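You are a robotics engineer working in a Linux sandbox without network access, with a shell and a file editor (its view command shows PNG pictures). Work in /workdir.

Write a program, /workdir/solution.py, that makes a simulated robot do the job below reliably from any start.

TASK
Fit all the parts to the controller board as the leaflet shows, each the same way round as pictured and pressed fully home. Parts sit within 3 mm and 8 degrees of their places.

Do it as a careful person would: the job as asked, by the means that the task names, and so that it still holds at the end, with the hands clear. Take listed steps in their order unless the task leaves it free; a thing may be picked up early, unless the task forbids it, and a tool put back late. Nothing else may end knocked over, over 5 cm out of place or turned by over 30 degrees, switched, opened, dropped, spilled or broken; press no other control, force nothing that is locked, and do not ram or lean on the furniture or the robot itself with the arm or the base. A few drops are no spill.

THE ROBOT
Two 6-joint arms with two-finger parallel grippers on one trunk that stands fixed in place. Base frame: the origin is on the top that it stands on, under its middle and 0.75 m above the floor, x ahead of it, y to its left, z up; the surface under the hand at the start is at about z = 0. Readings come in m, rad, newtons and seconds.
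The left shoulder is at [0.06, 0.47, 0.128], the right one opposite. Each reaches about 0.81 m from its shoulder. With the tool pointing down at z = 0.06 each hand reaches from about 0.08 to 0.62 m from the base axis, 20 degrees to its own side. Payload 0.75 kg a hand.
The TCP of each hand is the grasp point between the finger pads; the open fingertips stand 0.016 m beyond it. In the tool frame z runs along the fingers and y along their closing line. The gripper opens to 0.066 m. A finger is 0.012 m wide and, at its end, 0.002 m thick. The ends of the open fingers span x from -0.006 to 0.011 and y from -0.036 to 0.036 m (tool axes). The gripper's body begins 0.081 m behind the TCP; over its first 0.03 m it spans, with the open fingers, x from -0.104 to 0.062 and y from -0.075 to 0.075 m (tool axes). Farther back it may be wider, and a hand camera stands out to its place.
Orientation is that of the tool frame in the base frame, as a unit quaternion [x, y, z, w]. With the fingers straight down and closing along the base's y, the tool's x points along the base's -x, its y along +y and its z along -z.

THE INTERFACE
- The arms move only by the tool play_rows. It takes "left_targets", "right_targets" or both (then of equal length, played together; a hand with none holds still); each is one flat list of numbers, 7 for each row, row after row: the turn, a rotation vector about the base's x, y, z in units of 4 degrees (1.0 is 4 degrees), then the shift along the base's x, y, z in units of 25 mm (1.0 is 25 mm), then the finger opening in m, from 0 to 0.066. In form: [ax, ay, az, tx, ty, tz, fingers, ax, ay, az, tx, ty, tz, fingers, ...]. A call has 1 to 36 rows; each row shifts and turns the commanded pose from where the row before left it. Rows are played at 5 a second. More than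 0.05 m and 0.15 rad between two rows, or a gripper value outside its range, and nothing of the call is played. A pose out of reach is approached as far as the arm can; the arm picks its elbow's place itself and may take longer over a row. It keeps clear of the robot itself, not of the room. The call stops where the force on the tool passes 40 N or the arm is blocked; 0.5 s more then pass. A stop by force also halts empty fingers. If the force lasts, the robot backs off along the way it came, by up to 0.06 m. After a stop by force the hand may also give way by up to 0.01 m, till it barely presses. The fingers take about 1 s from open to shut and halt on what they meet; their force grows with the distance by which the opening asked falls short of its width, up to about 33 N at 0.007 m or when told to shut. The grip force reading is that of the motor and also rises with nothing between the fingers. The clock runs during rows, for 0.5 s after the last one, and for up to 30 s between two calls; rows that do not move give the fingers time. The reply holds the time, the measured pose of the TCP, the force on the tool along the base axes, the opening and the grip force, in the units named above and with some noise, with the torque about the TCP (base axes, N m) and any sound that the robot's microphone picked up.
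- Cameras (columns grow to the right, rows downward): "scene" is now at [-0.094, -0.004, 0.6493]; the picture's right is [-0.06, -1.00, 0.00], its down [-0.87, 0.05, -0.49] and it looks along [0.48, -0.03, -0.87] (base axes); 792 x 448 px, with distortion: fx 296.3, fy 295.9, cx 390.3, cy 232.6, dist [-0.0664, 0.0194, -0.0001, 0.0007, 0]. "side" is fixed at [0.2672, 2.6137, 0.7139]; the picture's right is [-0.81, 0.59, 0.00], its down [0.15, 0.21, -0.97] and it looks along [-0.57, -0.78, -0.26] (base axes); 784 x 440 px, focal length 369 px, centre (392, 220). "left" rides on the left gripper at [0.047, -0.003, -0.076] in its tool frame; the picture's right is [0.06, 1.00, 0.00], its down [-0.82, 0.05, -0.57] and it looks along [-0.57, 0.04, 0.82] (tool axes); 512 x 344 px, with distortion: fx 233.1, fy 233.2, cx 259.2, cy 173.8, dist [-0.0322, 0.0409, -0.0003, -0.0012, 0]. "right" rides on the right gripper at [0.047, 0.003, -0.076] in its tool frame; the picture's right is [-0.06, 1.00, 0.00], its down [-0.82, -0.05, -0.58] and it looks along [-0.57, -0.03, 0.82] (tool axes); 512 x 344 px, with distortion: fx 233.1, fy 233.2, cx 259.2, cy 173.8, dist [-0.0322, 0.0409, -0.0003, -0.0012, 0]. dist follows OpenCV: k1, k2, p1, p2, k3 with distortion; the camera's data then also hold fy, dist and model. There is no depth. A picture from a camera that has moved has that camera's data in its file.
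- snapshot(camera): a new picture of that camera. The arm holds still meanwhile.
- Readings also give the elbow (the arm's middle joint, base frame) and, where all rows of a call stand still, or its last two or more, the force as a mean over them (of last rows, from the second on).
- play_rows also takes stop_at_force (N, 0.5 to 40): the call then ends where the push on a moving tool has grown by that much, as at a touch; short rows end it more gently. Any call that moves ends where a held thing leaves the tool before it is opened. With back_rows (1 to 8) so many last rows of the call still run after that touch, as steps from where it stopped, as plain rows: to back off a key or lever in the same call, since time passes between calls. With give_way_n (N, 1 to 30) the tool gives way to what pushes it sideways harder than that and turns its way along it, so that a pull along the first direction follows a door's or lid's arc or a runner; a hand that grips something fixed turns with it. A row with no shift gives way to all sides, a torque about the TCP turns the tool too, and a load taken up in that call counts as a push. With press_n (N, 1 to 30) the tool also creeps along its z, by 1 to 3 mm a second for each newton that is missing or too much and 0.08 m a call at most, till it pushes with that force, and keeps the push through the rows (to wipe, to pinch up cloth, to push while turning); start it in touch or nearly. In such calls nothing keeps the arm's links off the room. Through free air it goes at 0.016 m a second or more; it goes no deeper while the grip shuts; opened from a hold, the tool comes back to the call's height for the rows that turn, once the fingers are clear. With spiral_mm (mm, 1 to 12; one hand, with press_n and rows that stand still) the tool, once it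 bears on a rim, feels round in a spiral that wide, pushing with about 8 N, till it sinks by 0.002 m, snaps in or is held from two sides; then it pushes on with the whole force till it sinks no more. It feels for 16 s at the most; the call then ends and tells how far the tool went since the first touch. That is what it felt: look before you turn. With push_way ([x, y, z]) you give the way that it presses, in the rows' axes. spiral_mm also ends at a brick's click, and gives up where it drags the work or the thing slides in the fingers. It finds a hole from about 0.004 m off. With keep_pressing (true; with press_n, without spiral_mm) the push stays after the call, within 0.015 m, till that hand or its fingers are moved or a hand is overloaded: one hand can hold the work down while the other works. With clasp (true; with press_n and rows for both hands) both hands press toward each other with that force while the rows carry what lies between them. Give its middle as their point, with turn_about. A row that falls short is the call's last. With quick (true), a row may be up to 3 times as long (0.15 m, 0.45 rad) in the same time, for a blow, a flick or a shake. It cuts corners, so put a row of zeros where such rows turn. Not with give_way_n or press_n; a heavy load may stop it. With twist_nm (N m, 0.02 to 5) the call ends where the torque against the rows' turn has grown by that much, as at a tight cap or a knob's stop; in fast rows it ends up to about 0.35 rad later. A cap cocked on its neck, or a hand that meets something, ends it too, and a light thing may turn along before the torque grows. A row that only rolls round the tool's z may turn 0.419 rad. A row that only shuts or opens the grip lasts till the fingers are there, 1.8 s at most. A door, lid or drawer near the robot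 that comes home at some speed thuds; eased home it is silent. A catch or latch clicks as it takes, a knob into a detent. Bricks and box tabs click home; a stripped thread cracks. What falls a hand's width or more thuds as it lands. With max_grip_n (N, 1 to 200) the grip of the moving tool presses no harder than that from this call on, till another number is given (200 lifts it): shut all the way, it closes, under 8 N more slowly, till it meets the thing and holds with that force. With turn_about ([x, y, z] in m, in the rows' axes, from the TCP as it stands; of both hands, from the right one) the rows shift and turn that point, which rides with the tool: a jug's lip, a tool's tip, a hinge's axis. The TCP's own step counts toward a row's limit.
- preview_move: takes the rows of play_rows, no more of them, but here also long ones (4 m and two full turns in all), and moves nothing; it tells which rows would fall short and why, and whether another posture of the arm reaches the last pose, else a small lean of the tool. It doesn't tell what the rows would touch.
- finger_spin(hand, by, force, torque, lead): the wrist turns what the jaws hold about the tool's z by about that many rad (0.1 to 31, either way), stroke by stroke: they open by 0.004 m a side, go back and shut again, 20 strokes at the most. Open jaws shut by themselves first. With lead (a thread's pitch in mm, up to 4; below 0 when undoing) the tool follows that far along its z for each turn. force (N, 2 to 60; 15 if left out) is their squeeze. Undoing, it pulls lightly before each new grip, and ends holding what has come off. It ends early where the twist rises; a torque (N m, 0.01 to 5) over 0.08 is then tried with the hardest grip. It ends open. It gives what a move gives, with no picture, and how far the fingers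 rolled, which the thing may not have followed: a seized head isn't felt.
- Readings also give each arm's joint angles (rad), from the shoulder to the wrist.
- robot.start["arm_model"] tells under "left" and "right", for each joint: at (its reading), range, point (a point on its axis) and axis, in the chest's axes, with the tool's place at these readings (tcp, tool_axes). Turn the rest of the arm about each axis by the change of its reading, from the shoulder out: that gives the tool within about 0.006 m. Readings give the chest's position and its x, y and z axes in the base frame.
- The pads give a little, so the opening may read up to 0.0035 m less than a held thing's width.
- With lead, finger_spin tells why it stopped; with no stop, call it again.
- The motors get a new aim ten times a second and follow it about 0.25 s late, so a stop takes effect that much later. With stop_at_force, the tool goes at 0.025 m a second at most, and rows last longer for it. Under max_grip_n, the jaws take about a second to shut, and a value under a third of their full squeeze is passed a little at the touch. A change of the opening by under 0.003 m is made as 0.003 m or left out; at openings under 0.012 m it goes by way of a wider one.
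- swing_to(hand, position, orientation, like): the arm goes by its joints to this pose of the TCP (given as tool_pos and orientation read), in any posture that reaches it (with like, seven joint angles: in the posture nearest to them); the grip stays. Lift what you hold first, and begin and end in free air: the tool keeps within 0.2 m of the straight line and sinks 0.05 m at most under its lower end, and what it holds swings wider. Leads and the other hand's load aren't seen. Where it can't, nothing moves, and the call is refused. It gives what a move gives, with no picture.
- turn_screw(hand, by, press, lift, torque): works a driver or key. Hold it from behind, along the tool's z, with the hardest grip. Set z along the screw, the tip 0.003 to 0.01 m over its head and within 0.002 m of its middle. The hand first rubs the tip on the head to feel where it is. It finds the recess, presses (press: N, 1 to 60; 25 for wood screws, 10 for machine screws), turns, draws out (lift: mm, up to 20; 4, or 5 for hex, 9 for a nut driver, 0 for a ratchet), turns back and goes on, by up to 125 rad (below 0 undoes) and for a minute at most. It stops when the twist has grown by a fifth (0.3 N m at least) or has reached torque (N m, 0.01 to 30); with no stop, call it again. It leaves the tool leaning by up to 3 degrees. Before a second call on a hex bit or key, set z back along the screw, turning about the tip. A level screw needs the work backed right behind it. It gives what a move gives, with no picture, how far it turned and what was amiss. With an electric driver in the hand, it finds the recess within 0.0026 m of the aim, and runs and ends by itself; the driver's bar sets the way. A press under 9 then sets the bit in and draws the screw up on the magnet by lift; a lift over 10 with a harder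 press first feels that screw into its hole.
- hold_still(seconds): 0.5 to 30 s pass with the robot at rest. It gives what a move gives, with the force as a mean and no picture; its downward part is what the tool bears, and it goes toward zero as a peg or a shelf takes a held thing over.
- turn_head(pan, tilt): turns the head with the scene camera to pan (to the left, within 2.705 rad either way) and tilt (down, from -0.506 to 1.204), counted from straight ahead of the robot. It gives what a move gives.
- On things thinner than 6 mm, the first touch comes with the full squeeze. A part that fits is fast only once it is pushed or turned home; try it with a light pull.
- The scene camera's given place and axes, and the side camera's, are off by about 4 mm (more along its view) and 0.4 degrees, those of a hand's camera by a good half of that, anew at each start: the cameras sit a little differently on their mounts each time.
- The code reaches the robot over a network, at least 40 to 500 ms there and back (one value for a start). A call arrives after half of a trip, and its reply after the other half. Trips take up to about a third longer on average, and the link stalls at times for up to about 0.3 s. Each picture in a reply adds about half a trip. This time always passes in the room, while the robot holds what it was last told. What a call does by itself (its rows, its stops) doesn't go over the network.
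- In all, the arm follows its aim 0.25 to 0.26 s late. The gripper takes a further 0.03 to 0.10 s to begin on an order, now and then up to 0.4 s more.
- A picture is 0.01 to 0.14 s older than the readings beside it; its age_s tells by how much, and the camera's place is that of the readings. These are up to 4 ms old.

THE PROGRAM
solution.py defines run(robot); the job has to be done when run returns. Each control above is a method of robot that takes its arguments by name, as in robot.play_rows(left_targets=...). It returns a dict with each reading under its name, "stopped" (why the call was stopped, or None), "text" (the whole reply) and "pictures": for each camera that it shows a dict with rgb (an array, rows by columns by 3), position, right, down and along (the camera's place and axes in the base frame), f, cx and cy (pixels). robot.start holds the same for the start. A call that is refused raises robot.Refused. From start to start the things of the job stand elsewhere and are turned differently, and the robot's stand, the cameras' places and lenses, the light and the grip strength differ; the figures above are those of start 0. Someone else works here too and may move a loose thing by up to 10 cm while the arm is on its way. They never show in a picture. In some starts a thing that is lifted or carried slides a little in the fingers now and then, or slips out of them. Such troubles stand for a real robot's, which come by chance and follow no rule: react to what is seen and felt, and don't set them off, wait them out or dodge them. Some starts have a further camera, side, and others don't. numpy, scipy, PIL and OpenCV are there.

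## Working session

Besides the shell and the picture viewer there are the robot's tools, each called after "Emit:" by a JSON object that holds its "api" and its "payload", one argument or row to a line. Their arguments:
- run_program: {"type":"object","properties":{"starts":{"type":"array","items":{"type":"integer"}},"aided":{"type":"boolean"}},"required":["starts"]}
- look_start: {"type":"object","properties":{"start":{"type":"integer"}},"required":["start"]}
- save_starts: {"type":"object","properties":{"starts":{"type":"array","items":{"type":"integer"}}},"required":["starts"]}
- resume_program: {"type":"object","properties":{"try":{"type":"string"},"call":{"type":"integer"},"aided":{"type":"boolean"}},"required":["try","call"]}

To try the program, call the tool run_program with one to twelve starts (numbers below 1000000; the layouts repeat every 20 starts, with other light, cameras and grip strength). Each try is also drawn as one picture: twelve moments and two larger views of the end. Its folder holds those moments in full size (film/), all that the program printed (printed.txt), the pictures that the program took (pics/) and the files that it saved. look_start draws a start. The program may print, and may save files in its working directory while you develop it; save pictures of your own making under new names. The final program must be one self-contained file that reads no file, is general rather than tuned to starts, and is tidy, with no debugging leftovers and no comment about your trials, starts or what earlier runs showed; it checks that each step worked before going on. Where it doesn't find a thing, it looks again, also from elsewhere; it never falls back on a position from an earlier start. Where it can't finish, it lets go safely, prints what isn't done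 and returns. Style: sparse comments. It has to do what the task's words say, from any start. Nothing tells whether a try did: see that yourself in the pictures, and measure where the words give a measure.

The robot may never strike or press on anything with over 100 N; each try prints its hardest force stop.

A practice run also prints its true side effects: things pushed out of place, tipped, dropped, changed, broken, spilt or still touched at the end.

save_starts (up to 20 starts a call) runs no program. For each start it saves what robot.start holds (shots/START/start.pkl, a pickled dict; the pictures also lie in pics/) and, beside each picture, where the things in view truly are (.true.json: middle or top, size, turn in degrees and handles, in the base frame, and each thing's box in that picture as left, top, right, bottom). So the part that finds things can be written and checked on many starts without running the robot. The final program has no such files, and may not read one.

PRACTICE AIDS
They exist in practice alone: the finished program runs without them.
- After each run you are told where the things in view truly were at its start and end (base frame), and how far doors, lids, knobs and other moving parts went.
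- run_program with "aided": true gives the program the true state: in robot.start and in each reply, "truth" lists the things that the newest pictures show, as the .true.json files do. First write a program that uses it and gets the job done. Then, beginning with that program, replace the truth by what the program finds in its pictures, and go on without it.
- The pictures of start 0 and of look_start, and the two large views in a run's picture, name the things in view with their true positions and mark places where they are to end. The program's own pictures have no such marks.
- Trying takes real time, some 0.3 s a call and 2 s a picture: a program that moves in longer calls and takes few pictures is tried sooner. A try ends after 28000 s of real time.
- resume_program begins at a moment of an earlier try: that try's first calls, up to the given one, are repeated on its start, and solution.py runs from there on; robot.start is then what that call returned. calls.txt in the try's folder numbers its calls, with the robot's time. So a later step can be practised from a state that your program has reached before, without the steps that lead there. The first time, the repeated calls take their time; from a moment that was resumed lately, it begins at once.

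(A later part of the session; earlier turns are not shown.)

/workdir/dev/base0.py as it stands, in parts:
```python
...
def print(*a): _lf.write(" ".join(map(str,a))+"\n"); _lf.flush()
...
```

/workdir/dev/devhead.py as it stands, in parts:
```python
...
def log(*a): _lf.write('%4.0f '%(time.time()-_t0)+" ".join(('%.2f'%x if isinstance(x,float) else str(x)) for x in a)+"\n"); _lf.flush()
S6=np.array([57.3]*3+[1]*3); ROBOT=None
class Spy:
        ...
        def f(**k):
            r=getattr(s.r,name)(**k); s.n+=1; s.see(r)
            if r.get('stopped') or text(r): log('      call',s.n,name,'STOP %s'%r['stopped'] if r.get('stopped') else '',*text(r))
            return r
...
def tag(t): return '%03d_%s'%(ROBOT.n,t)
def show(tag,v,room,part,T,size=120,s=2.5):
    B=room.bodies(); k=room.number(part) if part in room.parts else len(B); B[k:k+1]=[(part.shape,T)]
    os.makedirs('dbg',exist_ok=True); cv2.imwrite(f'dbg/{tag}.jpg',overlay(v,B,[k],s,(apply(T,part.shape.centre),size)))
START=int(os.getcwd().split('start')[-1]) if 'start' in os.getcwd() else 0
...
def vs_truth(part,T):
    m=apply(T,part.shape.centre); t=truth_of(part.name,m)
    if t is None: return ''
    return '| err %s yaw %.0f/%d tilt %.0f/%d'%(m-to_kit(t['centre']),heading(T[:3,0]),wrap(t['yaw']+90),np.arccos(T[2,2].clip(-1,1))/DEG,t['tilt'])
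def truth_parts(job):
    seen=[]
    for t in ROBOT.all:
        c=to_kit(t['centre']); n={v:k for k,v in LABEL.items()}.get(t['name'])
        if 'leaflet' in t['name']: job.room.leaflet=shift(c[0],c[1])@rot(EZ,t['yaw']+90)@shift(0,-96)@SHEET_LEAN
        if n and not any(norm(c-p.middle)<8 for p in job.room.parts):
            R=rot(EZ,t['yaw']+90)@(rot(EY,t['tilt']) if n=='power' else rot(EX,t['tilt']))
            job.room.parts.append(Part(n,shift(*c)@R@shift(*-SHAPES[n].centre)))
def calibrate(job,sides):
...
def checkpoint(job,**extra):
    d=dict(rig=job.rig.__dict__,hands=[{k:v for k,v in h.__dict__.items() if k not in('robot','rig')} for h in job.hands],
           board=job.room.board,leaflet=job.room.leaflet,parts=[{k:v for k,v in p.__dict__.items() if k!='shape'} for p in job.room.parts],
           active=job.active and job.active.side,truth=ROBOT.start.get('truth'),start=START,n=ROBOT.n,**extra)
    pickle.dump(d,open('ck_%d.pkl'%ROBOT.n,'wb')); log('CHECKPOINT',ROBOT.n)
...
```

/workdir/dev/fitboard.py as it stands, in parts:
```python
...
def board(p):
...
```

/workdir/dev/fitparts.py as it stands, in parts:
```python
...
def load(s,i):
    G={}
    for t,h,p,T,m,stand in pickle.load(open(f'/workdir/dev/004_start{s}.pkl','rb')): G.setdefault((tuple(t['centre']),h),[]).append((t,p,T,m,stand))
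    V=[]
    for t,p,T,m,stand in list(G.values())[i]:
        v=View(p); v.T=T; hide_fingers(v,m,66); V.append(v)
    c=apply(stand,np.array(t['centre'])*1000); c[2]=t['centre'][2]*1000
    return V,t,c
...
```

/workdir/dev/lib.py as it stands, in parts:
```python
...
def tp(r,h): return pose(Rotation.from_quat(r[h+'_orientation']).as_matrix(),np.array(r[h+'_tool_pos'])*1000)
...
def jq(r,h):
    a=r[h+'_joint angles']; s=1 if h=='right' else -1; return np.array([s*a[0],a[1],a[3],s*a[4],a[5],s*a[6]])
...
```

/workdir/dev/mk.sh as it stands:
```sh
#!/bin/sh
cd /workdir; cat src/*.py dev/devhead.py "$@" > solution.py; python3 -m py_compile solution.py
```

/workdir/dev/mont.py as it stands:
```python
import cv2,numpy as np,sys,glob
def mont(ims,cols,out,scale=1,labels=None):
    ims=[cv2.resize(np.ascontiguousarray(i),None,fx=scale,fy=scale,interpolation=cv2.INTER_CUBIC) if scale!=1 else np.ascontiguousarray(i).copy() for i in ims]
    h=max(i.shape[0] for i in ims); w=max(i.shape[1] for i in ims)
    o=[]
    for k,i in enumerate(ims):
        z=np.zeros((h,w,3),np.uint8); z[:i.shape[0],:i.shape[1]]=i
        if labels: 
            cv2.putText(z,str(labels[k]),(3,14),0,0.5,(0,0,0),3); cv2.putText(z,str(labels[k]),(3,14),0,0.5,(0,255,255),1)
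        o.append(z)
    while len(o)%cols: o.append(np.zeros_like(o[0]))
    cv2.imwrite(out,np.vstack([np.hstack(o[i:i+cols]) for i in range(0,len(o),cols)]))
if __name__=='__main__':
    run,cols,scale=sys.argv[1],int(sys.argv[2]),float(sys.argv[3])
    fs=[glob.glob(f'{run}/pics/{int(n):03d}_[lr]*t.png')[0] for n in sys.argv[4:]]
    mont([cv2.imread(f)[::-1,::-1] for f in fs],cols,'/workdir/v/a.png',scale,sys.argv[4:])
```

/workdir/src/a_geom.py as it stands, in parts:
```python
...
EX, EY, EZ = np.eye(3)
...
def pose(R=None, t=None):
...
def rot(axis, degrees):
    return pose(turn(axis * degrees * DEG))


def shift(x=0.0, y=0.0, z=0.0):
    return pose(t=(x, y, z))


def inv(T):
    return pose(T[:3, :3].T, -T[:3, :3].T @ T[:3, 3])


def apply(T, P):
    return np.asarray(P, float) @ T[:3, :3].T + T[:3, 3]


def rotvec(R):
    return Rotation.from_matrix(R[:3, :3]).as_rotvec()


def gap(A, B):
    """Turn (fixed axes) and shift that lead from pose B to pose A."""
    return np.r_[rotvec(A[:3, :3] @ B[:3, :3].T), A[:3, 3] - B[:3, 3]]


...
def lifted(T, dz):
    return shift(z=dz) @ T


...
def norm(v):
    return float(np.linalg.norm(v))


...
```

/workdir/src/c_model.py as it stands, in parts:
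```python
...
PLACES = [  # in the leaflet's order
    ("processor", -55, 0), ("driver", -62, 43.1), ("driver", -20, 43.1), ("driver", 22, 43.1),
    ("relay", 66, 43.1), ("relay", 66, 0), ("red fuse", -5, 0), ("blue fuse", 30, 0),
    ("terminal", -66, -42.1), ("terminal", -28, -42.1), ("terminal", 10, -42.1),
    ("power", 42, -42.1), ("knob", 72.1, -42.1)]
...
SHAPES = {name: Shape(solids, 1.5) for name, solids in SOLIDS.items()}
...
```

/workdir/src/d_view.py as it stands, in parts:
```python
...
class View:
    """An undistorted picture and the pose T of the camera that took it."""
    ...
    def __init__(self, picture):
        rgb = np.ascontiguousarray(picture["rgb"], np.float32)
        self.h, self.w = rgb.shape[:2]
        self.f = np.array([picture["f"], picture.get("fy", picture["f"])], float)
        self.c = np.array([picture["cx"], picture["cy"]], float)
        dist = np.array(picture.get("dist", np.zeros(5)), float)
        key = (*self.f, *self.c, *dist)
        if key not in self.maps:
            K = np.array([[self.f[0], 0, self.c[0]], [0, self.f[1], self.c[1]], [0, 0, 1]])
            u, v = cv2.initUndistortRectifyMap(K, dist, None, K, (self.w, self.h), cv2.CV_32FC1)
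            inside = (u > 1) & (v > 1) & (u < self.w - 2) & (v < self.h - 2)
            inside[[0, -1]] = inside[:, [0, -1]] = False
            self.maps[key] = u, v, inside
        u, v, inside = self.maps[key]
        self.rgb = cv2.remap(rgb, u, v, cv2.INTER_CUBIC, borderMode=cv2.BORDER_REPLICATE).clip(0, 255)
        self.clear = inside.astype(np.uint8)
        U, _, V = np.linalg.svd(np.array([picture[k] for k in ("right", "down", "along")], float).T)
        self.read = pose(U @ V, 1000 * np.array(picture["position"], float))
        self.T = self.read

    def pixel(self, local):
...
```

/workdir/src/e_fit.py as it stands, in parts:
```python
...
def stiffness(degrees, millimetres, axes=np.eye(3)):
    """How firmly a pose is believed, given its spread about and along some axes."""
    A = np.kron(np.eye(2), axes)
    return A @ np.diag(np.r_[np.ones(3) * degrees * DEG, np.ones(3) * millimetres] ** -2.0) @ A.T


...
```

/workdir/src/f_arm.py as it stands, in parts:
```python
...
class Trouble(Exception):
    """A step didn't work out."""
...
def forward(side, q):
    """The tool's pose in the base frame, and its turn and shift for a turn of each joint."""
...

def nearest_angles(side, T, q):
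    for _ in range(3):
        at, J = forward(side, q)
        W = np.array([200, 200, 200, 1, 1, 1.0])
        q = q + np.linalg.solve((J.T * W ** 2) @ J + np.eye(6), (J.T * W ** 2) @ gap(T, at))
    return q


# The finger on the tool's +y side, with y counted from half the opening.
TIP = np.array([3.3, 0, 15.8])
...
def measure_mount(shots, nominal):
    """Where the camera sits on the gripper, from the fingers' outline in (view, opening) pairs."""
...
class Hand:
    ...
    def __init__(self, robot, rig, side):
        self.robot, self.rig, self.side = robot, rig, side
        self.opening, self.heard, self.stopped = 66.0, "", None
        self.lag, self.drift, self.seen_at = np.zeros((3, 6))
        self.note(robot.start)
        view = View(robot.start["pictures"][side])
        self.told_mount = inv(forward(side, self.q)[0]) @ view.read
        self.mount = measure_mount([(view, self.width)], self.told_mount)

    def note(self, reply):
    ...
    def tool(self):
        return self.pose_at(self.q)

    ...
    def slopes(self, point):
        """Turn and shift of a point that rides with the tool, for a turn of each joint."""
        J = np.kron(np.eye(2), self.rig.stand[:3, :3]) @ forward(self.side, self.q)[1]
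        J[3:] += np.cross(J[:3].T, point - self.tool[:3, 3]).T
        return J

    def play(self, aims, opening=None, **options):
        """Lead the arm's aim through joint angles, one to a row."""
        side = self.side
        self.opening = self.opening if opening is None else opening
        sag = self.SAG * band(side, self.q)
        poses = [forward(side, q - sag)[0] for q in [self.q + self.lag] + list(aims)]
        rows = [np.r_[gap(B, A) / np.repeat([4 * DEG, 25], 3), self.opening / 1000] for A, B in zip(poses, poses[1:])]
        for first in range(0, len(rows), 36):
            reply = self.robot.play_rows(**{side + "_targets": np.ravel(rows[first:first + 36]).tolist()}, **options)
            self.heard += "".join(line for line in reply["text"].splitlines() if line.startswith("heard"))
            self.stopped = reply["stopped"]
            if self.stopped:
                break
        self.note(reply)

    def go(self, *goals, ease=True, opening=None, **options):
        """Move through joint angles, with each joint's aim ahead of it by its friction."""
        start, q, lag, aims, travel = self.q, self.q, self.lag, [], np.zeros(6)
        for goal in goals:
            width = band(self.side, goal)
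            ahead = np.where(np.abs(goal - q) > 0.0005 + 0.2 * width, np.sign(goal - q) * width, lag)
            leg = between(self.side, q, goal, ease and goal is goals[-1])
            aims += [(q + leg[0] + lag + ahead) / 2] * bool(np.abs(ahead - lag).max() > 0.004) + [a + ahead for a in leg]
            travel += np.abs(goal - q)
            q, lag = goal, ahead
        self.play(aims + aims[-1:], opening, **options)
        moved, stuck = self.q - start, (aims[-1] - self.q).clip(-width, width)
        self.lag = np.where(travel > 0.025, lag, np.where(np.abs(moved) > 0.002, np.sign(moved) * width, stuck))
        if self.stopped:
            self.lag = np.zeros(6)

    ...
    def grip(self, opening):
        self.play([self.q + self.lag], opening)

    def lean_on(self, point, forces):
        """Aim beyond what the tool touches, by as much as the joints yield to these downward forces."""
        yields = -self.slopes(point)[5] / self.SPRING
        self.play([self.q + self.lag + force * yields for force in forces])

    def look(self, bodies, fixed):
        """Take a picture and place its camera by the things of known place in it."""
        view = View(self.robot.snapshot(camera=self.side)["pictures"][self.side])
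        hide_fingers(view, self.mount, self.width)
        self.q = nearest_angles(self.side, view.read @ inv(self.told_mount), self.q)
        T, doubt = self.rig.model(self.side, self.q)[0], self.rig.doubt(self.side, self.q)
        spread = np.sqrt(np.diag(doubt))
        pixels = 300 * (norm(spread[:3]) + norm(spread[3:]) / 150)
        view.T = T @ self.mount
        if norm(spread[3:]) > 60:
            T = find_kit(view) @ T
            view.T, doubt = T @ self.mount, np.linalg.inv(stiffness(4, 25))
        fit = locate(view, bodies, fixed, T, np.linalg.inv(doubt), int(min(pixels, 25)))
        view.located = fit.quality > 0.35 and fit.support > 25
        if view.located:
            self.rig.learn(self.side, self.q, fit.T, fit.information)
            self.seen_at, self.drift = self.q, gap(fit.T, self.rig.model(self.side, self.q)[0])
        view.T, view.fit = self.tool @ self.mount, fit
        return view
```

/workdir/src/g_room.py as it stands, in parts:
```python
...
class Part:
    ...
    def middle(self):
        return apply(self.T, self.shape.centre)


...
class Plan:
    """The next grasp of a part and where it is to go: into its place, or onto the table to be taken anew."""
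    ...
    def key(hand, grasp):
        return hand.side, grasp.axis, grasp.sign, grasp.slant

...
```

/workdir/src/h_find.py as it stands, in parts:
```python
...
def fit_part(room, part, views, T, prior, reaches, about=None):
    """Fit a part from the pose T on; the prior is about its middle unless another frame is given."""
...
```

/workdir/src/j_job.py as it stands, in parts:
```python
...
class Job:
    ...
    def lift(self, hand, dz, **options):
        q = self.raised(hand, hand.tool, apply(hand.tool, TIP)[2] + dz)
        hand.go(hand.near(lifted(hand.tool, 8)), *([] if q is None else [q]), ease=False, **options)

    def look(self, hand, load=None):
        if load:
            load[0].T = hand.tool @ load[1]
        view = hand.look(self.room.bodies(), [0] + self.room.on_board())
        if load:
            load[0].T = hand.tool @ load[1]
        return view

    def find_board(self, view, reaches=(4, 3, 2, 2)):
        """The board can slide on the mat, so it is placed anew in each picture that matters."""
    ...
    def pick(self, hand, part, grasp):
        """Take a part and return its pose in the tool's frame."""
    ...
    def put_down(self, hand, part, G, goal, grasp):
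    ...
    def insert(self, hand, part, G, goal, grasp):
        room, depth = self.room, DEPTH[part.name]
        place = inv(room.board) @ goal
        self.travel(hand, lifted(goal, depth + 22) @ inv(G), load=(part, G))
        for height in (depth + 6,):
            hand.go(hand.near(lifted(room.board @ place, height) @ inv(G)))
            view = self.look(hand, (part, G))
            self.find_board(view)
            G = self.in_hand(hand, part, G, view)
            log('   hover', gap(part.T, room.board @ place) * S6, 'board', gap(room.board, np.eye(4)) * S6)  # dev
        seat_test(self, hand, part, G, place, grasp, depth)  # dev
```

Emit:
{"api": "resume_program", "payload": {
  "try": "019_start8",
  "call": 48,
  "aided": true
}}

```text
start 8: the program ran to its end; ended at 146 s after 36 calls; force stops 0; side effects: cb plug1 is still touched; picture: runs/020_start8/film.png
truly, at the start (base frame, m): processor module middle [0.389, 0.258, 0.008], turned 170.0 degrees; driver module middle [0.337, 0.067, 0.014], turned -141.0 degrees; driver module middle [0.42, 0.038, 0.014], turned 10.0 degrees; driver module middle [0.311, 0.231, 0.01], turned -55.0 degrees; plug-in relay middle [0.389, -0.271, 0.014], turned 136.0 degrees; plug-in relay middle [0.394, -0.353, 0.014], turned 25.0 degrees; blade fuse middle [0.313, 0.123, 0.008], turned 116.0 degrees; blade fuse middle [0.382, 0.059, 0.008], turned -70.0 degrees; terminal plug middle [0.304, -0.275, 0.013], turned 149.0 degrees; terminal plug middle [0.283, -0.392, 0.007], turned -25.0 degrees; terminal plug middle [0.311, -0.21, 0.013], turned -132.0 degrees; power plug middle [0.289, -0.334, 0.012], turned 80.0 degrees; speed knob middle [0.226, -0.011, 0.014], turned 54.0 degrees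; controller board middle [0.325, -0.07, 0.023], turned -90.0 degrees; controller kit board middle [0.325, -0.07, 0.008], turned -90.0 degrees; controller leaflet middle [0.584, -0.071, 0.133], turned -101.0 degrees
truly, at the end (base frame, m): processor module middle [0.389, 0.258, 0.008], turned 170.0 degrees; driver module middle [0.337, 0.067, 0.014], turned -141.0 degrees; driver module middle [0.42, 0.038, 0.014], turned 10.0 degrees; driver module middle [0.311, 0.231, 0.01], turned -55.0 degrees; plug-in relay middle [0.39, -0.271, 0.014], turned 136.0 degrees; plug-in relay middle [0.394, -0.353, 0.014], turned 25.0 degrees; blade fuse middle [0.313, 0.123, 0.008], turned 116.0 degrees; blade fuse middle [0.382, 0.059, 0.008], turned -70.0 degrees; terminal plug middle [0.304, -0.275, 0.013], turned 149.0 degrees; terminal plug middle [0.286, -0.082, 0.043], turned -90.0 degrees; terminal plug middle [0.311, -0.21, 0.013], turned -132.0 degrees; power plug middle [0.289, -0.334, 0.012], turned 106.0 degrees; speed knob middle [0.226, -0.011, 0.014], turned 54.0 degrees; controller board middle [0.325, -0.07, 0.023], turned -90.0 degrees; controller kit board middle [0.325, -0.07, 0.008], turned -90.0 degrees; test lead middle [0.204, 0.437, 0.009]
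```

```bash
cd /workdir; cat $(ls -d runs/020*)/log.txt
```

```text
  98 q0 +1    enc [ 0.65  1.85 12.69] crept [ 0.66 -1.61 -0.22] cam-enc [0.   0.01 0.01 0.05 0.12 0.05] truth-cam [ 0.6 -0.2 -2.6] F [-9.  5. -3.] q 0.66
 101 q0 -1    enc [-1.    1.63 16.24] crept [ 0.7  -1.49 -0.26] cam-enc [ 0.01  0.01  0.03  0.09  0.06 -0.05] truth-cam [ 0.2 -0.1 -3. ] F [ 1. -0. -5.] q 0.67
 105 q1 +1    enc [-3.11  0.1  20.26] crept [ 0.89 -1.55 -0.42] cam-enc [-0.    0.01  0.03  0.14 -0.    0.3 ] truth-cam [ 0.9 -0.5 -2.3] F [-7.  4. -5.] q 0.66
 108 q1 -1    enc [ 1.31  3.31 15.71] crept [ 0.78 -1.48 -0.48] cam-enc [ 0.03  0.01  0.03  0.22 -0.06  0.13] truth-cam [ 0.6  0.5 -2.5] F [ 2. -1.  3.] q 0.66
 112 q2 +1    enc [-1.59 -0.65 13.65] crept [ 0.56 -1.34 -0.12] cam-enc [-0.04  0.01  0.01  0.22 -0.09  0.09] truth-cam [ 0.8  0.1 -2.7] F [10. -5. -1.] q 0.66
 116 q2 -1    enc [ 0.79  2.44 12.56] crept [ 0.45 -1.49 -0.31] cam-enc [ 0.02 -0.02  0.02  0.33  0.17 -0.01] truth-cam [ 0.4  0.1 -2.3] F [-12.   7.  -2.] q 0.66
 119 q3 +1    enc [-1.13  2.02 16.33] crept [ 0.75 -1.78 -0.3 ] cam-enc [ 0.02 -0.    0.    0.11  0.2   0.18] truth-cam [ 0.2 -0.4 -2.3] F [-3.  2. -4.] q 0.67
 123 q3 -1    enc [-1.33  0.6  15.45] crept [ 0.81 -1.35 -0.29] cam-enc [-0.   -0.01  0.02  0.13  0.04  0.05] truth-cam [ 0.3 -0.2 -2.3] F [-4.  2. -2.] q 0.66
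 126 q4 +1    enc [ 0.67  0.57 15.53] crept [ 0.7  -1.55  0.09] cam-enc [-0.    0.01  0.02  0.12  0.12 -0.04] truth-cam [ 0.5 -0.1 -2.7] F [ 3. -2. -2.] q 0.65
 130 q4 -1    enc [-1.42  3.15 15.99] crept [ 0.66 -1.49  0.01] cam-enc [-0.01  0.01  0.02  0.18  0.1  -0.16] truth-cam [ 0.5  0.4 -3. ] F [ 1.  0. -1.] q 0.66
 133 above    enc [-0.57  5.37  9.24] crept [ 0.54 -1.49 -0.06] cam-enc [ 0.01  0.01  0.03  0.34  0.01 -0.22] truth-cam [ 0.6  0.3 -3.1] F [-0.  0.  4.] q 0.66
 137 near     enc [0.25 6.1  2.55] crept [ 0.51 -1.39 -0.15] cam-enc [-0.    0.01  0.02  0.27 -0.22 -0.01] truth-cam [ 0.9 -0.4 -2.5] F [ 7. -5.  6.] q 0.65
 139 press0   enc [0.26 6.09 2.46] crept [ 0.43 -1.42 -0.15] cam-enc [-0.    0.01  0.02  0.32 -0.18  0.06] truth-cam [ 0.9 -0.4 -2.5] F [ 2. -2. 10.] q 0.65
 141 press1   enc [0.2  6.1  2.47] crept [ 0.55 -1.38 -0.13] cam-enc [-0.    0.01  0.02  0.27 -0.23  0.02] truth-cam [ 0.9 -0.4 -2.5] F [ 2. -2. 15.] q 0.65
 143 press2   enc [0.22 6.16 2.47] crept [ 0.65 -1.67 -0.12] cam-enc [ 0.01  0.02  0.02  0.13  0.   -0.01] truth-cam [ 1.  -0.4 -2.5] F [-2.  0. 21.] q 0.64
 145 press3   enc [0.15 6.29 2.38] crept [ 0.82 -1.76 -0.03] cam-enc [-0.03  0.03  0.02 -0.01 -0.02 -0.06] truth-cam [ 1.  -0.3 -2.4] F [ 5. -5. 20.] q 0.64
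 148 press4   enc [0.28 6.27 2.34] crept [ 0.68 -1.75 -0.09] cam-enc [-0.01  0.01  0.02  0.01 -0.03  0.01] truth-cam [ 1.  -0.3 -2.4] F [-3.  0. 28.] q 0.64
 150 press5   enc [0.24 6.29 2.37] crept [ 0.73 -1.7  -0.11] cam-enc [-0.02  0.01  0.02  0.01 -0.05 -0.01] truth-cam [ 1.  -0.3 -2.4] F [-5.  1. 32.] q 0.64
 150 END calls 84 t 145.70
```

```bash
cd /workdir; cat > dev/t21.py <<'EOF'
exec(open('/workdir/dev/lib.py').read())
np.set_printoptions(precision=2,suppress=True,linewidth=200)
for s in (0,3,5,8,10,18):
    st=pickle.load(open(f'/workdir/shots/{s}/start.pkl','rb'))
    for h in('left','right'):
        q=jq(st,h); T=forward(h,q)[0]; R=tp(st,h); v=View(st['pictures'][h]); M=inv(R)@v.read
        print(s,h,gap(R,T)*[57,57,57,1,1,1],'mount',M[:3,3],rotvec(M)*57.3,st['chest position'],np.array(st['arm_model'][h]['joints'][0]['point'] if 'joints' in st['arm_model'][h] else 0)*1000)
print(st['arm_model']['right']); print(st['right_tool_pos'],st['right_orientation'],st['right_joint angles']); print({k:v for k,v in st['pictures']['right'].items() if k!='rgb'})
EOF
python3 dev/t21.py
```

```text
0 left [-0.   -0.09 -0.06  0.01 -0.03 -0.38] mount [ 47.18  -4.17 -75.98] [-28.05 -26.42  83.61] [0.0, -0.0001, 0.1281] 0
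0 right [ 0.05 -0.02  0.06 -0.11  0.37 -0.07] mount [ 46.29   2.12 -75.47] [-26.8  -28.66  90.31] [0.0, -0.0001, 0.1281] 0
3 left [-0.08 -0.01 -0.06 -0.15 -0.08  0.01] mount [ 47.2   -4.09 -75.66] [-28.19 -26.44  83.55] [0.0001, -0.0, 0.1279] 0
3 right [ 0.02 -0.02 -0.11  0.63 -0.27  0.18] mount [ 46.39   2.77 -75.48] [-26.9  -28.52  90.19] [0.0001, -0.0, 0.1279] 0
5 left [-0.09 -0.09 -0.   -0.04  0.14  0.53] mount [ 46.54  -2.31 -75.68] [-28.13 -26.39  83.6 ] [0.0001, 0.0001, 0.128] 0
5 right [ 0.04  0.09  0.07 -0.12  0.22 -0.33] mount [ 47.58   3.53 -75.66] [-26.9  -28.64  90.27] [0.0001, 0.0001, 0.128] 0
8 left [-0.05 -0.08  0.05  0.13  0.08 -0.39] mount [ 46.6   -1.61 -76.06] [-28.11 -26.32  83.63] [-0.0, 0.0, 0.128] 0
8 right [ 0.   -0.    0.05 -0.2  -0.01 -0.14] mount [ 48.1    3.23 -75.76] [-26.94 -28.49  90.24] [-0.0, 0.0, 0.128] 0
10 left [-0.01 -0.09 -0.06  0.35 -0.37 -0.73] mount [ 46.09  -3.66 -75.98] [-28.12 -26.41  83.51] [-0.0, -0.0001, 0.1279] 0
10 right [ 0.06 -0.07 -0.06  0.06  0.1  -0.13] mount [ 46.28   3.62 -75.57] [-26.85 -28.54  90.14] [-0.0, -0.0001, 0.1279] 0
18 left [ 0.02 -0.12 -0.06 -0.1  -0.04  0.06] mount [ 46.39  -4.07 -75.88] [-27.96 -26.47  83.55] [0.0001, -0.0002, 0.128] 0
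18 right [-0.02 -0.08  0.01  0.4   0.09 -0.49] mount [ 46.09   3.11 -75.88] [-26.83 -28.59  90.19] [0.0001, -0.0002, 0.128] 0
{'at': [1.07984, 0.51557, 0.0, 0.6737, 0.0014, 1.96856, 1.07442], 'range': [[-3.05433, 3.05433], [-1.81514, 1.22173], [0.0, 0.0], [0.03491, 3.10669], [-3.05433, 3.05433], [-1.8326, 2.19911], [-3.05433, 3.05433]], 'point': [[0.06, -0.47, -0.048], [0.06, -0.47, 0.0], [0.06, -0.47, 0.0], [0.1542, -0.2939, 0.2317], [0.2417, -0.1302, 0.3061], [0.2854, -0.0483, 0.3434], [0.2845, -0.0497, 0.2387]], 'axis': [[0.0, 0.0, 1.0], [-0.8819, 0.4714, 0.0], [0.0, 0.0, 0.0], [-0.8819, 0.4714, 0.0], [0.4375, 0.8185, 0.3724], [-0.8822, 0.471, 0.0013], [-0.0088, -0.0137, -0.9999]], 'slides': [False, False, False, False, False, False, False], 'tcp': [0.2837, -0.051, 0.1437], 'tool_axes': [[-1.0, -0.0051, 0.008], [-0.0052, 0.9999, -0.0136], [-0.008, -0.0137, -0.9999]]}
[0.2838, -0.0511, 0.2714] [-0.003, 1.0, -0.007, -0.004] [1.08, 0.515, 0.0, 0.674, 0.002, 1.969, 1.075]
{'position': array([ 0.24, -0.05,  0.35]), 'right': array([ 0.05,  1.  , -0.02]), 'down': array([ 0.82, -0.04,  0.57]), 'along': array([ 0.57, -0.04, -0.82]), 'f': 233.1, 'cx': 259.2, 'cy': 173.8, 'fy': 233.2, 'dist': array([-0.03,  0.04, -0.  , -0.  ,  0.  ]), 'model': 'radial', 'age_s': 0.041}
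```

```bash
cd /workdir; python3 - <<'EOF'
s=open('src/f_arm.py').read()
i=s.index('def nearest_angles'); j=s.index("# The finger on the tool's +y side")
s=s[:i]+s[j:]
s=s.replace('''        self.told_mount = inv(forward(side, self.q)[0]) @ view.read
        self.mount = measure_mount([(view, self.width)], self.told_mount)
''','''        self.mount = measure_mount([(view, self.width)], inv(forward(side, self.q)[0]) @ view.T)
''')
s=s.replace('''        self.q = nearest_angles(self.side, view.read @ inv(self.told_mount), self.q)
''','')
s=s.replace('''    def go(self, *goals, ease=True, opening=None, **options):''','''    def go(self, *goals, ease=True, opening=None, touching=False, **options):''')
s=s.replace('''np.sign(goal - q) * width, lag)
''','''np.sign(goal - q) * width, lag.clip(-width, width))
''')
s=s.replace('''        if self.stopped:
            self.lag = np.zeros(6)
''','''        if touching:
            self.lag = aims[-1] - self.q
        if self.stopped:
            self.lag = np.zeros(6)
''')
s=s.replace('''    def lean_on(self, point, forces):
        """Aim beyond what the tool touches, by as much as the joints yield to these downward forces."""
        yields = -self.slopes(point)[5] / self.SPRING
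        self.play([self.q + self.lag + force * yields for force in forces])
''','''    def lean_on(self, point, force):
        """Aim beyond what the tool touches, by as much as the joints yield to a downward force there."""
        start, goal = self.q + self.lag, self.q - force * self.slopes(point)[5] / self.SPRING
        self.play([start + t * (goal - start) for t in (0.4, 0.75, 1, 1)])
        self.lag = np.zeros(6) if self.stopped else goal - self.q
''')
open('src/f_arm.py','w').write(s)
s=open('src/d_view.py').read()
s=s.replace('''        self.read = pose(U @ V, 1000 * np.array(picture["position"], float))
        self.T = self.read
''','''        self.T = pose(U @ V, 1000 * np.array(picture["position"], float))
''')
open('src/d_view.py','w').write(s)
EOF
cat > dev/exp_c.py <<'EOF'
SEARCH=[(0,0),(0,0),(.6,.3),(-.6,-.3),(.3,-.7),(-.3,.7),(1.2,-.2),(-1.2,.2),(.5,1.1),(-.5,-1.1)]
def seat_test(job,hand,part,G,place,grasp,depth):
    checkpoint(job,side=hand.side,part=job.room.parts.index(part),G=G,place=place,grasp=(grasp.axis,grasp.sign,grasp.slant))
    room=job.room; hand.heard=''; tip=shift(z=part.shape.low[2])
    off=lambda: gap(hand.tool@G@tip,lifted(room.board@place,depth)@tip)*S6
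    for k,o in enumerate(SEARCH):
        at=lambda h: hand.near(shift(*o,depth+h)@room.board@place@inv(G))
        if k or off()[5]<5: hand.go(at(9),ease=False)
        hand.go(at(4)); a=off()
        hand.go(at(1.5)); b=off()
        hand.go(at(-3.5),touching=True); c=off(); F=hand.force[2]
        if c[5]>-2.5: hand.lean_on(apply(hand.tool@G,[0,0,0]),14)
        log('   try',o,a[3:],b,'->',c[3:],'F %.0f'%F,'->',off()[3:],'F %.0f'%hand.force[2])
        if off()[5]<-2.3: break
    else: raise Trouble('no entry')
    for F in(16,20,24,28,32,36,40):
        if 'snap' in hand.heard: break
        hand.lean_on(apply(hand.tool@G,[0,0,0]),F); log('   press',F,off()+[0,0,0,0,0,depth],hand.force)
    hand.lean_on(apply(hand.tool@G,[0,0,0]),4)
    hand.grip(grasp.opening-2); job.lift(hand,30); goal=room.board@place; part.T=goal
    v=job.look(hand); job.find_board(v); goal=room.board@place; f=fit_part(job.room,part,[v],goal,stiffness(3,2),(5,3,2,2)); part.T=f.T
    log('   DONE',part.name,'snap' in hand.heard,k,f.quality,gap(f.T,goal)*S6,vs_truth(part,f.T),'board',gap(job.room.board,np.eye(4))*S6); show(tag('rel'),v,job.room,part,f.T)
def main(robot):
    job=Job(robot); sides,todo=TODO[START%20]; calibrate(job,sides); truth_parts(job)
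    for k,near in todo:
        place=PLACES[k]; part=min([p for p in job.room.parts if not p.place],key=lambda p:norm(p.middle[:2]-near)); part.name=place[0]; part.shape=SHAPES[place[0]]
        if k==12: part.T=part.T@rot(EZ,70)
        for i in range(5):
            try:
                pl=Plan(job.room,[h for h in job.hands if h.side in sides],part,place); log('PLAN',place,part.middle,'cost',float(pl.cost),Plan.key(pl.hand,pl.grasp),pl.final,pl.goal[:3,3],'call',robot.n)
                if pl.cost==np.inf: break
                G=job.pick(pl.hand,part,pl.grasp)
                if pl.final: job.insert(pl.hand,part,G,pl.goal,pl.grasp); part.place=place; break
                job.put_down(pl.hand,part,G,pl.goal,pl.grasp)
            except Trouble as e: log('TROUBLE',e); return
TODO={5:(['right'],[(0,(133,-16)),(3,(41,93)),(5,(252,-22))]),8:(['right'],[(10,(322,-42)),(9,(139,-14)),(12,(-59,-99))]),18:(['left'],[(1,(-170,8)),(0,(-264,53)),(6,(-131,22))]),10:(['left'],[(0,(-133,-11)),(1,(-170,-45)),(6,(-121,30))]),
 3:(['left'],[(7,(-227,91)),(1,(-333,-11))]),0:(['right'],[(12,(146,-100)),(4,(123,6)),(3,(134,66))])}
EOF
sed -i 's/for height in (depth + 6,)/for height in (depth + 8,)/' src/j_job.py; dev/mk.sh dev/exp_c.py
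```

```text
(no output)
```

Emit:
{"api": "run_program", "payload": {
  "starts": [5,8,18,10,3,0],
  "aided": true
}}

```text
start 5: the program ran to its end; ended at 124 s after 70 calls; force stops 0; side effects: cb processor0 is still touched; picture: runs/021_start5/film.png
truly, at the start (base frame, m): processor module middle [0.309, -0.203, 0.014], turned -10.0 degrees; driver module middle [0.419, -0.112, 0.014], turned -68.0 degrees; driver module middle [0.334, 0.059, 0.014], turned -135.0 degrees; driver module middle [0.351, 0.24, 0.012], turned 42.0 degrees; plug-in relay middle [0.303, -0.322, 0.014], turned 30.0 degrees; plug-in relay middle [0.32, -0.262, 0.014], turned 45.0 degrees; blade fuse middle [0.379, 0.249, 0.002], turned -168.0 degrees; blade fuse middle [0.298, 0.259, 0.002], turned 103.0 degrees; terminal plug middle [0.396, -0.375, 0.007], turned 142.0 degrees; terminal plug middle [0.348, -0.332, 0.013], turned 167.0 degrees; terminal plug middle [0.418, -0.235, 0.013], turned -101.0 degrees; power plug middle [0.342, -0.397, 0.006], turned 161.0 degrees; controller board middle [0.325, -0.07, 0.023], turned -90.0 degrees; controller kit board middle [0.325, -0.07, 0.008], turned -90.0 degrees; controller leaflet middle [0.617, -0.066, 0.133], turned -89.0 degrees; test lead middle [0.372, 0.438, 0.009]
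truly, at the end (base frame, m): processor module middle [0.323, -0.015, 0.037], turned -91.0 degrees; driver module middle [0.419, -0.112, 0.014], turned -68.0 degrees; driver module middle [0.334, 0.059, 0.014], turned -135.0 degrees; driver module middle [0.351, 0.24, 0.012], turned 42.0 degrees; blade fuse middle [0.379, 0.249, 0.002], turned -168.0 degrees; blade fuse middle [0.298, 0.259, 0.002], turned 103.0 degrees; controller board middle [0.324, -0.071, 0.023], turned -90.0 degrees; controller kit board middle [0.325, -0.07, 0.008], turned -90.0 degrees; test lead middle [0.204, 0.437, 0.009]; test lead middle [0.288, 0.437, 0.009]; test lead middle [0.372, 0.438, 0.009]; turntable kit board middle [0.365, -0.07, -0.207], turned -90.0 degrees; controller leaflet middle [0.617, -0.066, 0.133], turned -89.0 degrees; test lead middle [0.456, 0.438, 0.009]; lead board middle [0.456, 0.468, 0.003], turned 0.0 degrees; pancake stepper middle [0.29, 0.236, -0.191], turned -90.0 degrees

start 8: the program ran to its end; ended at 309 s after 166 calls; force stops 0; side effects: cb knob is still touched; picture: runs/021_start8/film.png
truly, at the start (base frame, m): processor module middle [0.389, 0.258, 0.008], turned 170.0 degrees; driver module middle [0.337, 0.067, 0.014], turned -141.0 degrees; driver module middle [0.42, 0.038, 0.014], turned 10.0 degrees; driver module middle [0.311, 0.231, 0.01], turned -55.0 degrees; plug-in relay middle [0.389, -0.271, 0.014], turned 136.0 degrees; plug-in relay middle [0.394, -0.353, 0.014], turned 25.0 degrees; blade fuse middle [0.313, 0.123, 0.008], turned 116.0 degrees; blade fuse middle [0.382, 0.059, 0.008], turned -70.0 degrees; terminal plug middle [0.304, -0.275, 0.013], turned 149.0 degrees; terminal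 plug middle [0.283, -0.392, 0.007], turned -25.0 degrees; terminal plug middle [0.311, -0.21, 0.013], turned -132.0 degrees; power plug middle [0.289, -0.334, 0.012], turned 80.0 degrees; speed knob middle [0.226, -0.011, 0.014], turned 54.0 degrees; controller board middle [0.325, -0.07, 0.023], turned -90.0 degrees; controller kit board middle [0.325, -0.07, 0.008], turned -90.0 degrees; controller leaflet middle [0.584, -0.071, 0.133], turned -101.0 degrees
truly, at the end (base frame, m): processor module middle [0.389, 0.258, 0.008], turned 170.0 degrees; driver module middle [0.336, 0.068, 0.014], turned -141.0 degrees; driver module middle [0.42, 0.038, 0.014], turned 10.0 degrees; driver module middle [0.311, 0.232, 0.01], turned -55.0 degrees; plug-in relay middle [0.389, -0.271, 0.014], turned 136.0 degrees; plug-in relay middle [0.394, -0.353, 0.014], turned 25.0 degrees; blade fuse middle [0.313, 0.123, 0.008], turned 116.0 degrees; blade fuse middle [0.382, 0.059, 0.008], turned -70.0 degrees; terminal plug middle [0.304, -0.275, 0.013], turned 149.0 degrees; terminal plug middle [0.278, -0.083, 0.035], turned -91.0 degrees; terminal plug middle [0.279, -0.045, 0.035], turned -91.0 degrees; power plug middle [0.289, -0.334, 0.012], turned 97.0 degrees; speed knob middle [0.284, -0.141, 0.046], turned -156.0 degrees; controller board middle [0.322, -0.073, 0.023], turned -91.0 degrees; controller kit board middle [0.325, -0.07, 0.008], turned -90.0 degrees; test lead middle [0.204, 0.437, 0.009]

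start 18: the program ran to its end; ended at 120 s after 70 calls; force stops 0; side effects: cb driver0 is still touched; picture: runs/021_start18/film.png
truly, at the start (base frame, m): processor module middle [0.379, 0.294, 0.014], turned 174.0 degrees; driver module middle [0.333, 0.2, 0.022], turned -90.0 degrees; driver module middle [0.406, 0.38, 0.012], turned -148.0 degrees; driver module middle [0.321, 0.234, 0.014], turned -10.0 degrees; plug-in relay middle [0.353, -0.097, 0.014], turned 140.0 degrees; plug-in relay middle [0.412, -0.179, 0.014], turned -43.0 degrees; blade fuse middle [0.348, 0.161, 0.008], turned 138.0 degrees; blade fuse middle [0.417, 0.177, 0.008], turned 41.0 degrees; terminal plug middle [0.415, 0.018, 0.013], turned 93.0 degrees; terminal plug middle [0.397, -0.256, 0.013], turned -163.0 degrees; terminal plug middle [0.308, -0.247, 0.013], turned -77.0 degrees; power plug middle [0.295, -0.294, 0.006], turned 2.0 degrees; speed knob middle [0.227, -0.138, 0.014], turned -154.0 degrees; controller board middle [0.325, 0.03, 0.023], turned -90.0 degrees; controller kit board middle [0.325, 0.03, 0.008], turned -90.0 degrees; controller leaflet middle [0.581, 0.087, 0.133], turned -86.0 degrees
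truly, at the end (base frame, m): processor module middle [0.379, 0.294, 0.014], turned 174.0 degrees; driver module middle [0.365, 0.091, 0.043], turned -90.0 degrees; driver module middle [0.321, 0.234, 0.014], turned -10.0 degrees; plug-in relay middle [0.412, -0.18, 0.014], turned -43.0 degrees; blade fuse middle [0.348, 0.161, 0.008], turned 138.0 degrees; terminal plug middle [0.415, 0.018, 0.013], turned 92.0 degrees; terminal plug middle [0.397, -0.256, 0.013], turned -163.0 degrees; power plug middle [0.295, -0.294, 0.006], turned 2.0 degrees; speed knob middle [0.227, -0.138, 0.014], turned -154.0 degrees; controller board middle [0.324, 0.03, 0.023], turned -90.0 degrees; controller kit board middle [0.325, 0.03, 0.008], turned -90.0 degrees; controller leaflet middle [0.581, 0.087, 0.133], turned -86.0 degrees; orange t-shirt middle [0.365, -0.514, 0.039], its own corners (two of the hem, then the upper outer ends) [[0.37, -0.433, 0.006], [0.388, -0.509, 0.005], [0.267, -0.53, 0.005], [0.438, -0.453, 0.007]], the middle of its top edge [0.312, -0.606, 0.006], 17% lying open; shirt tub middle [0.355, -0.505, 0.04], turned 180.0 degrees; test lead middle [0.372, 0.537, 0.009]

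start 10: the program ran to its end; ended at 223 s after 116 calls; force stops 3, the hardest at 46 N; side effects: none; picture: runs/021_start10/film.png
truly, at the start (base frame, m): processor module middle [0.314, 0.063, 0.014], turned -5.0 degrees; driver module middle [0.386, 0.25, 0.01], turned 138.0 degrees; driver module middle [0.279, 0.1, 0.022], turned -90.0 degrees; driver module middle [0.332, 0.251, 0.012], turned 117.0 degrees; plug-in relay middle [0.271, -0.331, 0.014], turned -7.0 degrees; plug-in relay middle [0.344, -0.27, 0.014], turned -175.0 degrees; blade fuse middle [0.356, 0.051, 0.008], turned 103.0 degrees; blade fuse middle [0.375, 0.15, 0.008], turned -99.0 degrees; terminal plug middle [0.354, -0.339, 0.013], turned -13.0 degrees; terminal plug middle [0.385, -0.208, 0.013], turned 4.0 degrees; terminal plug middle [0.299, -0.284, 0.013], turned 36.0 degrees; power plug middle [0.403, -0.384, 0.006], turned -95.0 degrees; controller board middle [0.325, -0.07, 0.023], turned -90.0 degrees; controller kit board middle [0.325, -0.07, 0.008], turned -90.0 degrees; controller leaflet middle [0.59, -0.088, 0.133], turned -88.0 degrees; test lead middle [0.288, 0.437, 0.009]
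truly, at the end (base frame, m): processor module middle [0.324, -0.015, 0.033], turned -90.0 degrees; plug-in relay middle [0.27, -0.331, 0.014], turned -7.0 degrees; plug-in relay middle [0.344, -0.27, 0.014], turned -175.0 degrees; blade fuse middle [0.322, -0.045, 0.031], turned 165.0 degrees; terminal plug middle [0.353, -0.339, 0.013], turned -13.0 degrees; terminal plug middle [0.385, -0.208, 0.013], turned 4.0 degrees; terminal plug middle [0.299, -0.284, 0.013], turned 36.0 degrees; power plug middle [0.403, -0.384, 0.006], turned -95.0 degrees; speed knob middle [0.222, -0.175, 0.014], turned -70.0 degrees; controller board middle [0.325, -0.07, 0.023], turned -90.0 degrees; controller kit board middle [0.325, -0.07, 0.008], turned -90.0 degrees; controller leaflet middle [0.59, -0.088, 0.133], turned -88.0 degrees; shirt tub middle [0.355, -0.605, 0.04], turned 180.0 degrees; orange t-shirt middle [0.365, -0.614, 0.039], its own corners (two of the hem, then the upper outer ends) [[0.37, -0.533, 0.006], [0.388, -0.609, 0.005], [0.267, -0.63, 0.005], [0.438, -0.553, 0.007]], the middle of its top edge [0.312, -0.706, 0.006], 17% lying open

start 3: the program ran to its end; ended at 52 s after 25 calls; force stops 0; side effects: none; picture: runs/021_start3/film.png
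truly, at the start (base frame, m): processor module middle [0.374, 0.343, 0.008], turned 58.0 degrees; driver module middle [0.345, 0.164, 0.014], turned -113.0 degrees; driver module middle [0.314, 0.364, 0.012], turned -149.0 degrees; driver module middle [0.423, 0.352, 0.01], turned 120.0 degrees; plug-in relay middle [0.397, -0.104, 0.014], turned 39.0 degrees; plug-in relay middle [0.419, 0.102, 0.014], turned 17.0 degrees; blade fuse middle [0.304, 0.2, 0.008], turned 66.0 degrees; blade fuse middle [0.417, 0.257, 0.008], turned 56.0 degrees; terminal plug middle [0.409, -0.182, 0.013], turned -78.0 degrees; terminal plug middle [0.398, -0.296, 0.007], turned 178.0 degrees; terminal plug middle [0.314, -0.104, 0.013], turned 77.0 degrees; power plug middle [0.416, -0.248, 0.012], turned 52.0 degrees; speed knob middle [0.223, 0.137, 0.014], turned -88.0 degrees; controller board middle [0.325, 0.03, 0.023], turned -90.0 degrees; controller kit board middle [0.325, 0.03, 0.008], turned -90.0 degrees; controller leaflet middle [0.586, -0.035, 0.133], turned -88.0 degrees
truly, at the end (base frame, m): processor module middle [0.374, 0.343, 0.008], turned 58.0 degrees; driver module middle [0.345, 0.164, 0.014], turned -113.0 degrees; driver module middle [0.423, 0.352, 0.01], turned 120.0 degrees; plug-in relay middle [0.397, -0.104, 0.014], turned 39.0 degrees; plug-in relay middle [0.419, 0.102, 0.014], turned 17.0 degrees; blade fuse middle [0.304, 0.2, 0.008], turned 66.0 degrees; blade fuse middle [0.166, 0.173, 0.002], turned -120.0 degrees; terminal plug middle [0.409, -0.182, 0.013], turned -78.0 degrees; terminal plug middle [0.398, -0.296, 0.007], turned 178.0 degrees; terminal plug middle [0.314, -0.104, 0.013], turned 77.0 degrees; power plug middle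 [0.416, -0.248, 0.012], turned 52.0 degrees; speed knob middle [0.223, 0.137, 0.014], turned -88.0 degrees; controller board middle [0.325, 0.03, 0.023], turned -90.0 degrees; controller kit board middle [0.325, 0.03, 0.008], turned -90.0 degrees; orange t-shirt middle [0.365, -0.514, 0.039], its own corners (two of the hem, then the upper outer ends) [[0.37, -0.433, 0.006], [0.388, -0.509, 0.005], [0.267, -0.53, 0.005], [0.438, -0.453, 0.007]], the middle of its top edge [0.312, -0.606, 0.006], 17% lying open; shirt tub middle [0.355, -0.505, 0.04], turned 180.0 degrees

start 0: the program ran to its end; ended at 410 s after 219 calls; force stops 0; side effects: cb driver0 is still touched; picture: runs/021_start0/film.png
truly, at the start (base frame, m): processor module middle [0.275, 0.251, 0.008], turned 58.0 degrees; driver module middle [0.391, -0.205, 0.014], turned -174.0 degrees; driver module middle [0.364, 0.235, 0.012], turned 78.0 degrees; driver module middle [0.45, 0.158, 0.012], turned 78.0 degrees; plug-in relay middle [0.331, -0.193, 0.014], turned -53.0 degrees; plug-in relay middle [0.399, -0.328, 0.014], turned -55.0 degrees; blade fuse middle [0.312, 0.172, 0.008], turned -61.0 degrees; blade fuse middle [0.316, 0.076, 0.008], turned -145.0 degrees; terminal plug middle [0.343, -0.39, 0.007], turned -67.0 degrees; terminal plug middle [0.398, -0.374, 0.007], turned -156.0 degrees; terminal plug middle [0.316, -0.268, 0.013], turned -36.0 degrees; power plug middle [0.391, -0.268, 0.012], turned -21.0 degrees; speed knob middle [0.225, -0.216, 0.014], turned 58.0 degrees; controller board middle [0.325, -0.07, 0.023], turned -90.0 degrees; controller leaflet middle [0.579, -0.153, 0.133], turned -99.0 degrees; controller kit board middle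 [0.325, -0.07, 0.008], turned -90.0 degrees
truly, at the end (base frame, m): processor module middle [0.275, 0.251, 0.008], turned 58.0 degrees; driver module middle [0.367, -0.093, 0.041], turned -90.0 degrees; driver module middle [0.364, 0.235, 0.012], turned 78.0 degrees; driver module middle [0.45, 0.158, 0.012], turned 78.0 degrees; plug-in relay middle [0.367, -0.136, 0.04], turned -90.0 degrees; plug-in relay middle [0.399, -0.328, 0.014], turned -56.0 degrees; blade fuse middle [0.312, 0.172, 0.008], turned -61.0 degrees; blade fuse middle [0.316, 0.076, 0.008], turned -145.0 degrees; terminal plug middle [0.343, -0.39, 0.007], turned -67.0 degrees; terminal plug middle [0.398, -0.374, 0.007], turned -156.0 degrees; terminal plug middle [0.316, -0.268, 0.013], turned -36.0 degrees; power plug middle [0.391, -0.268, 0.012], turned -19.0 degrees; speed knob middle [0.282, -0.142, 0.037], turned -160.0 degrees; controller board middle [0.325, -0.07, 0.023], turned -90.0 degrees; controller kit board middle [0.325, -0.07, 0.008], turned -90.0 degrees; test lead middle [0.204, 0.437, 0.009]
```

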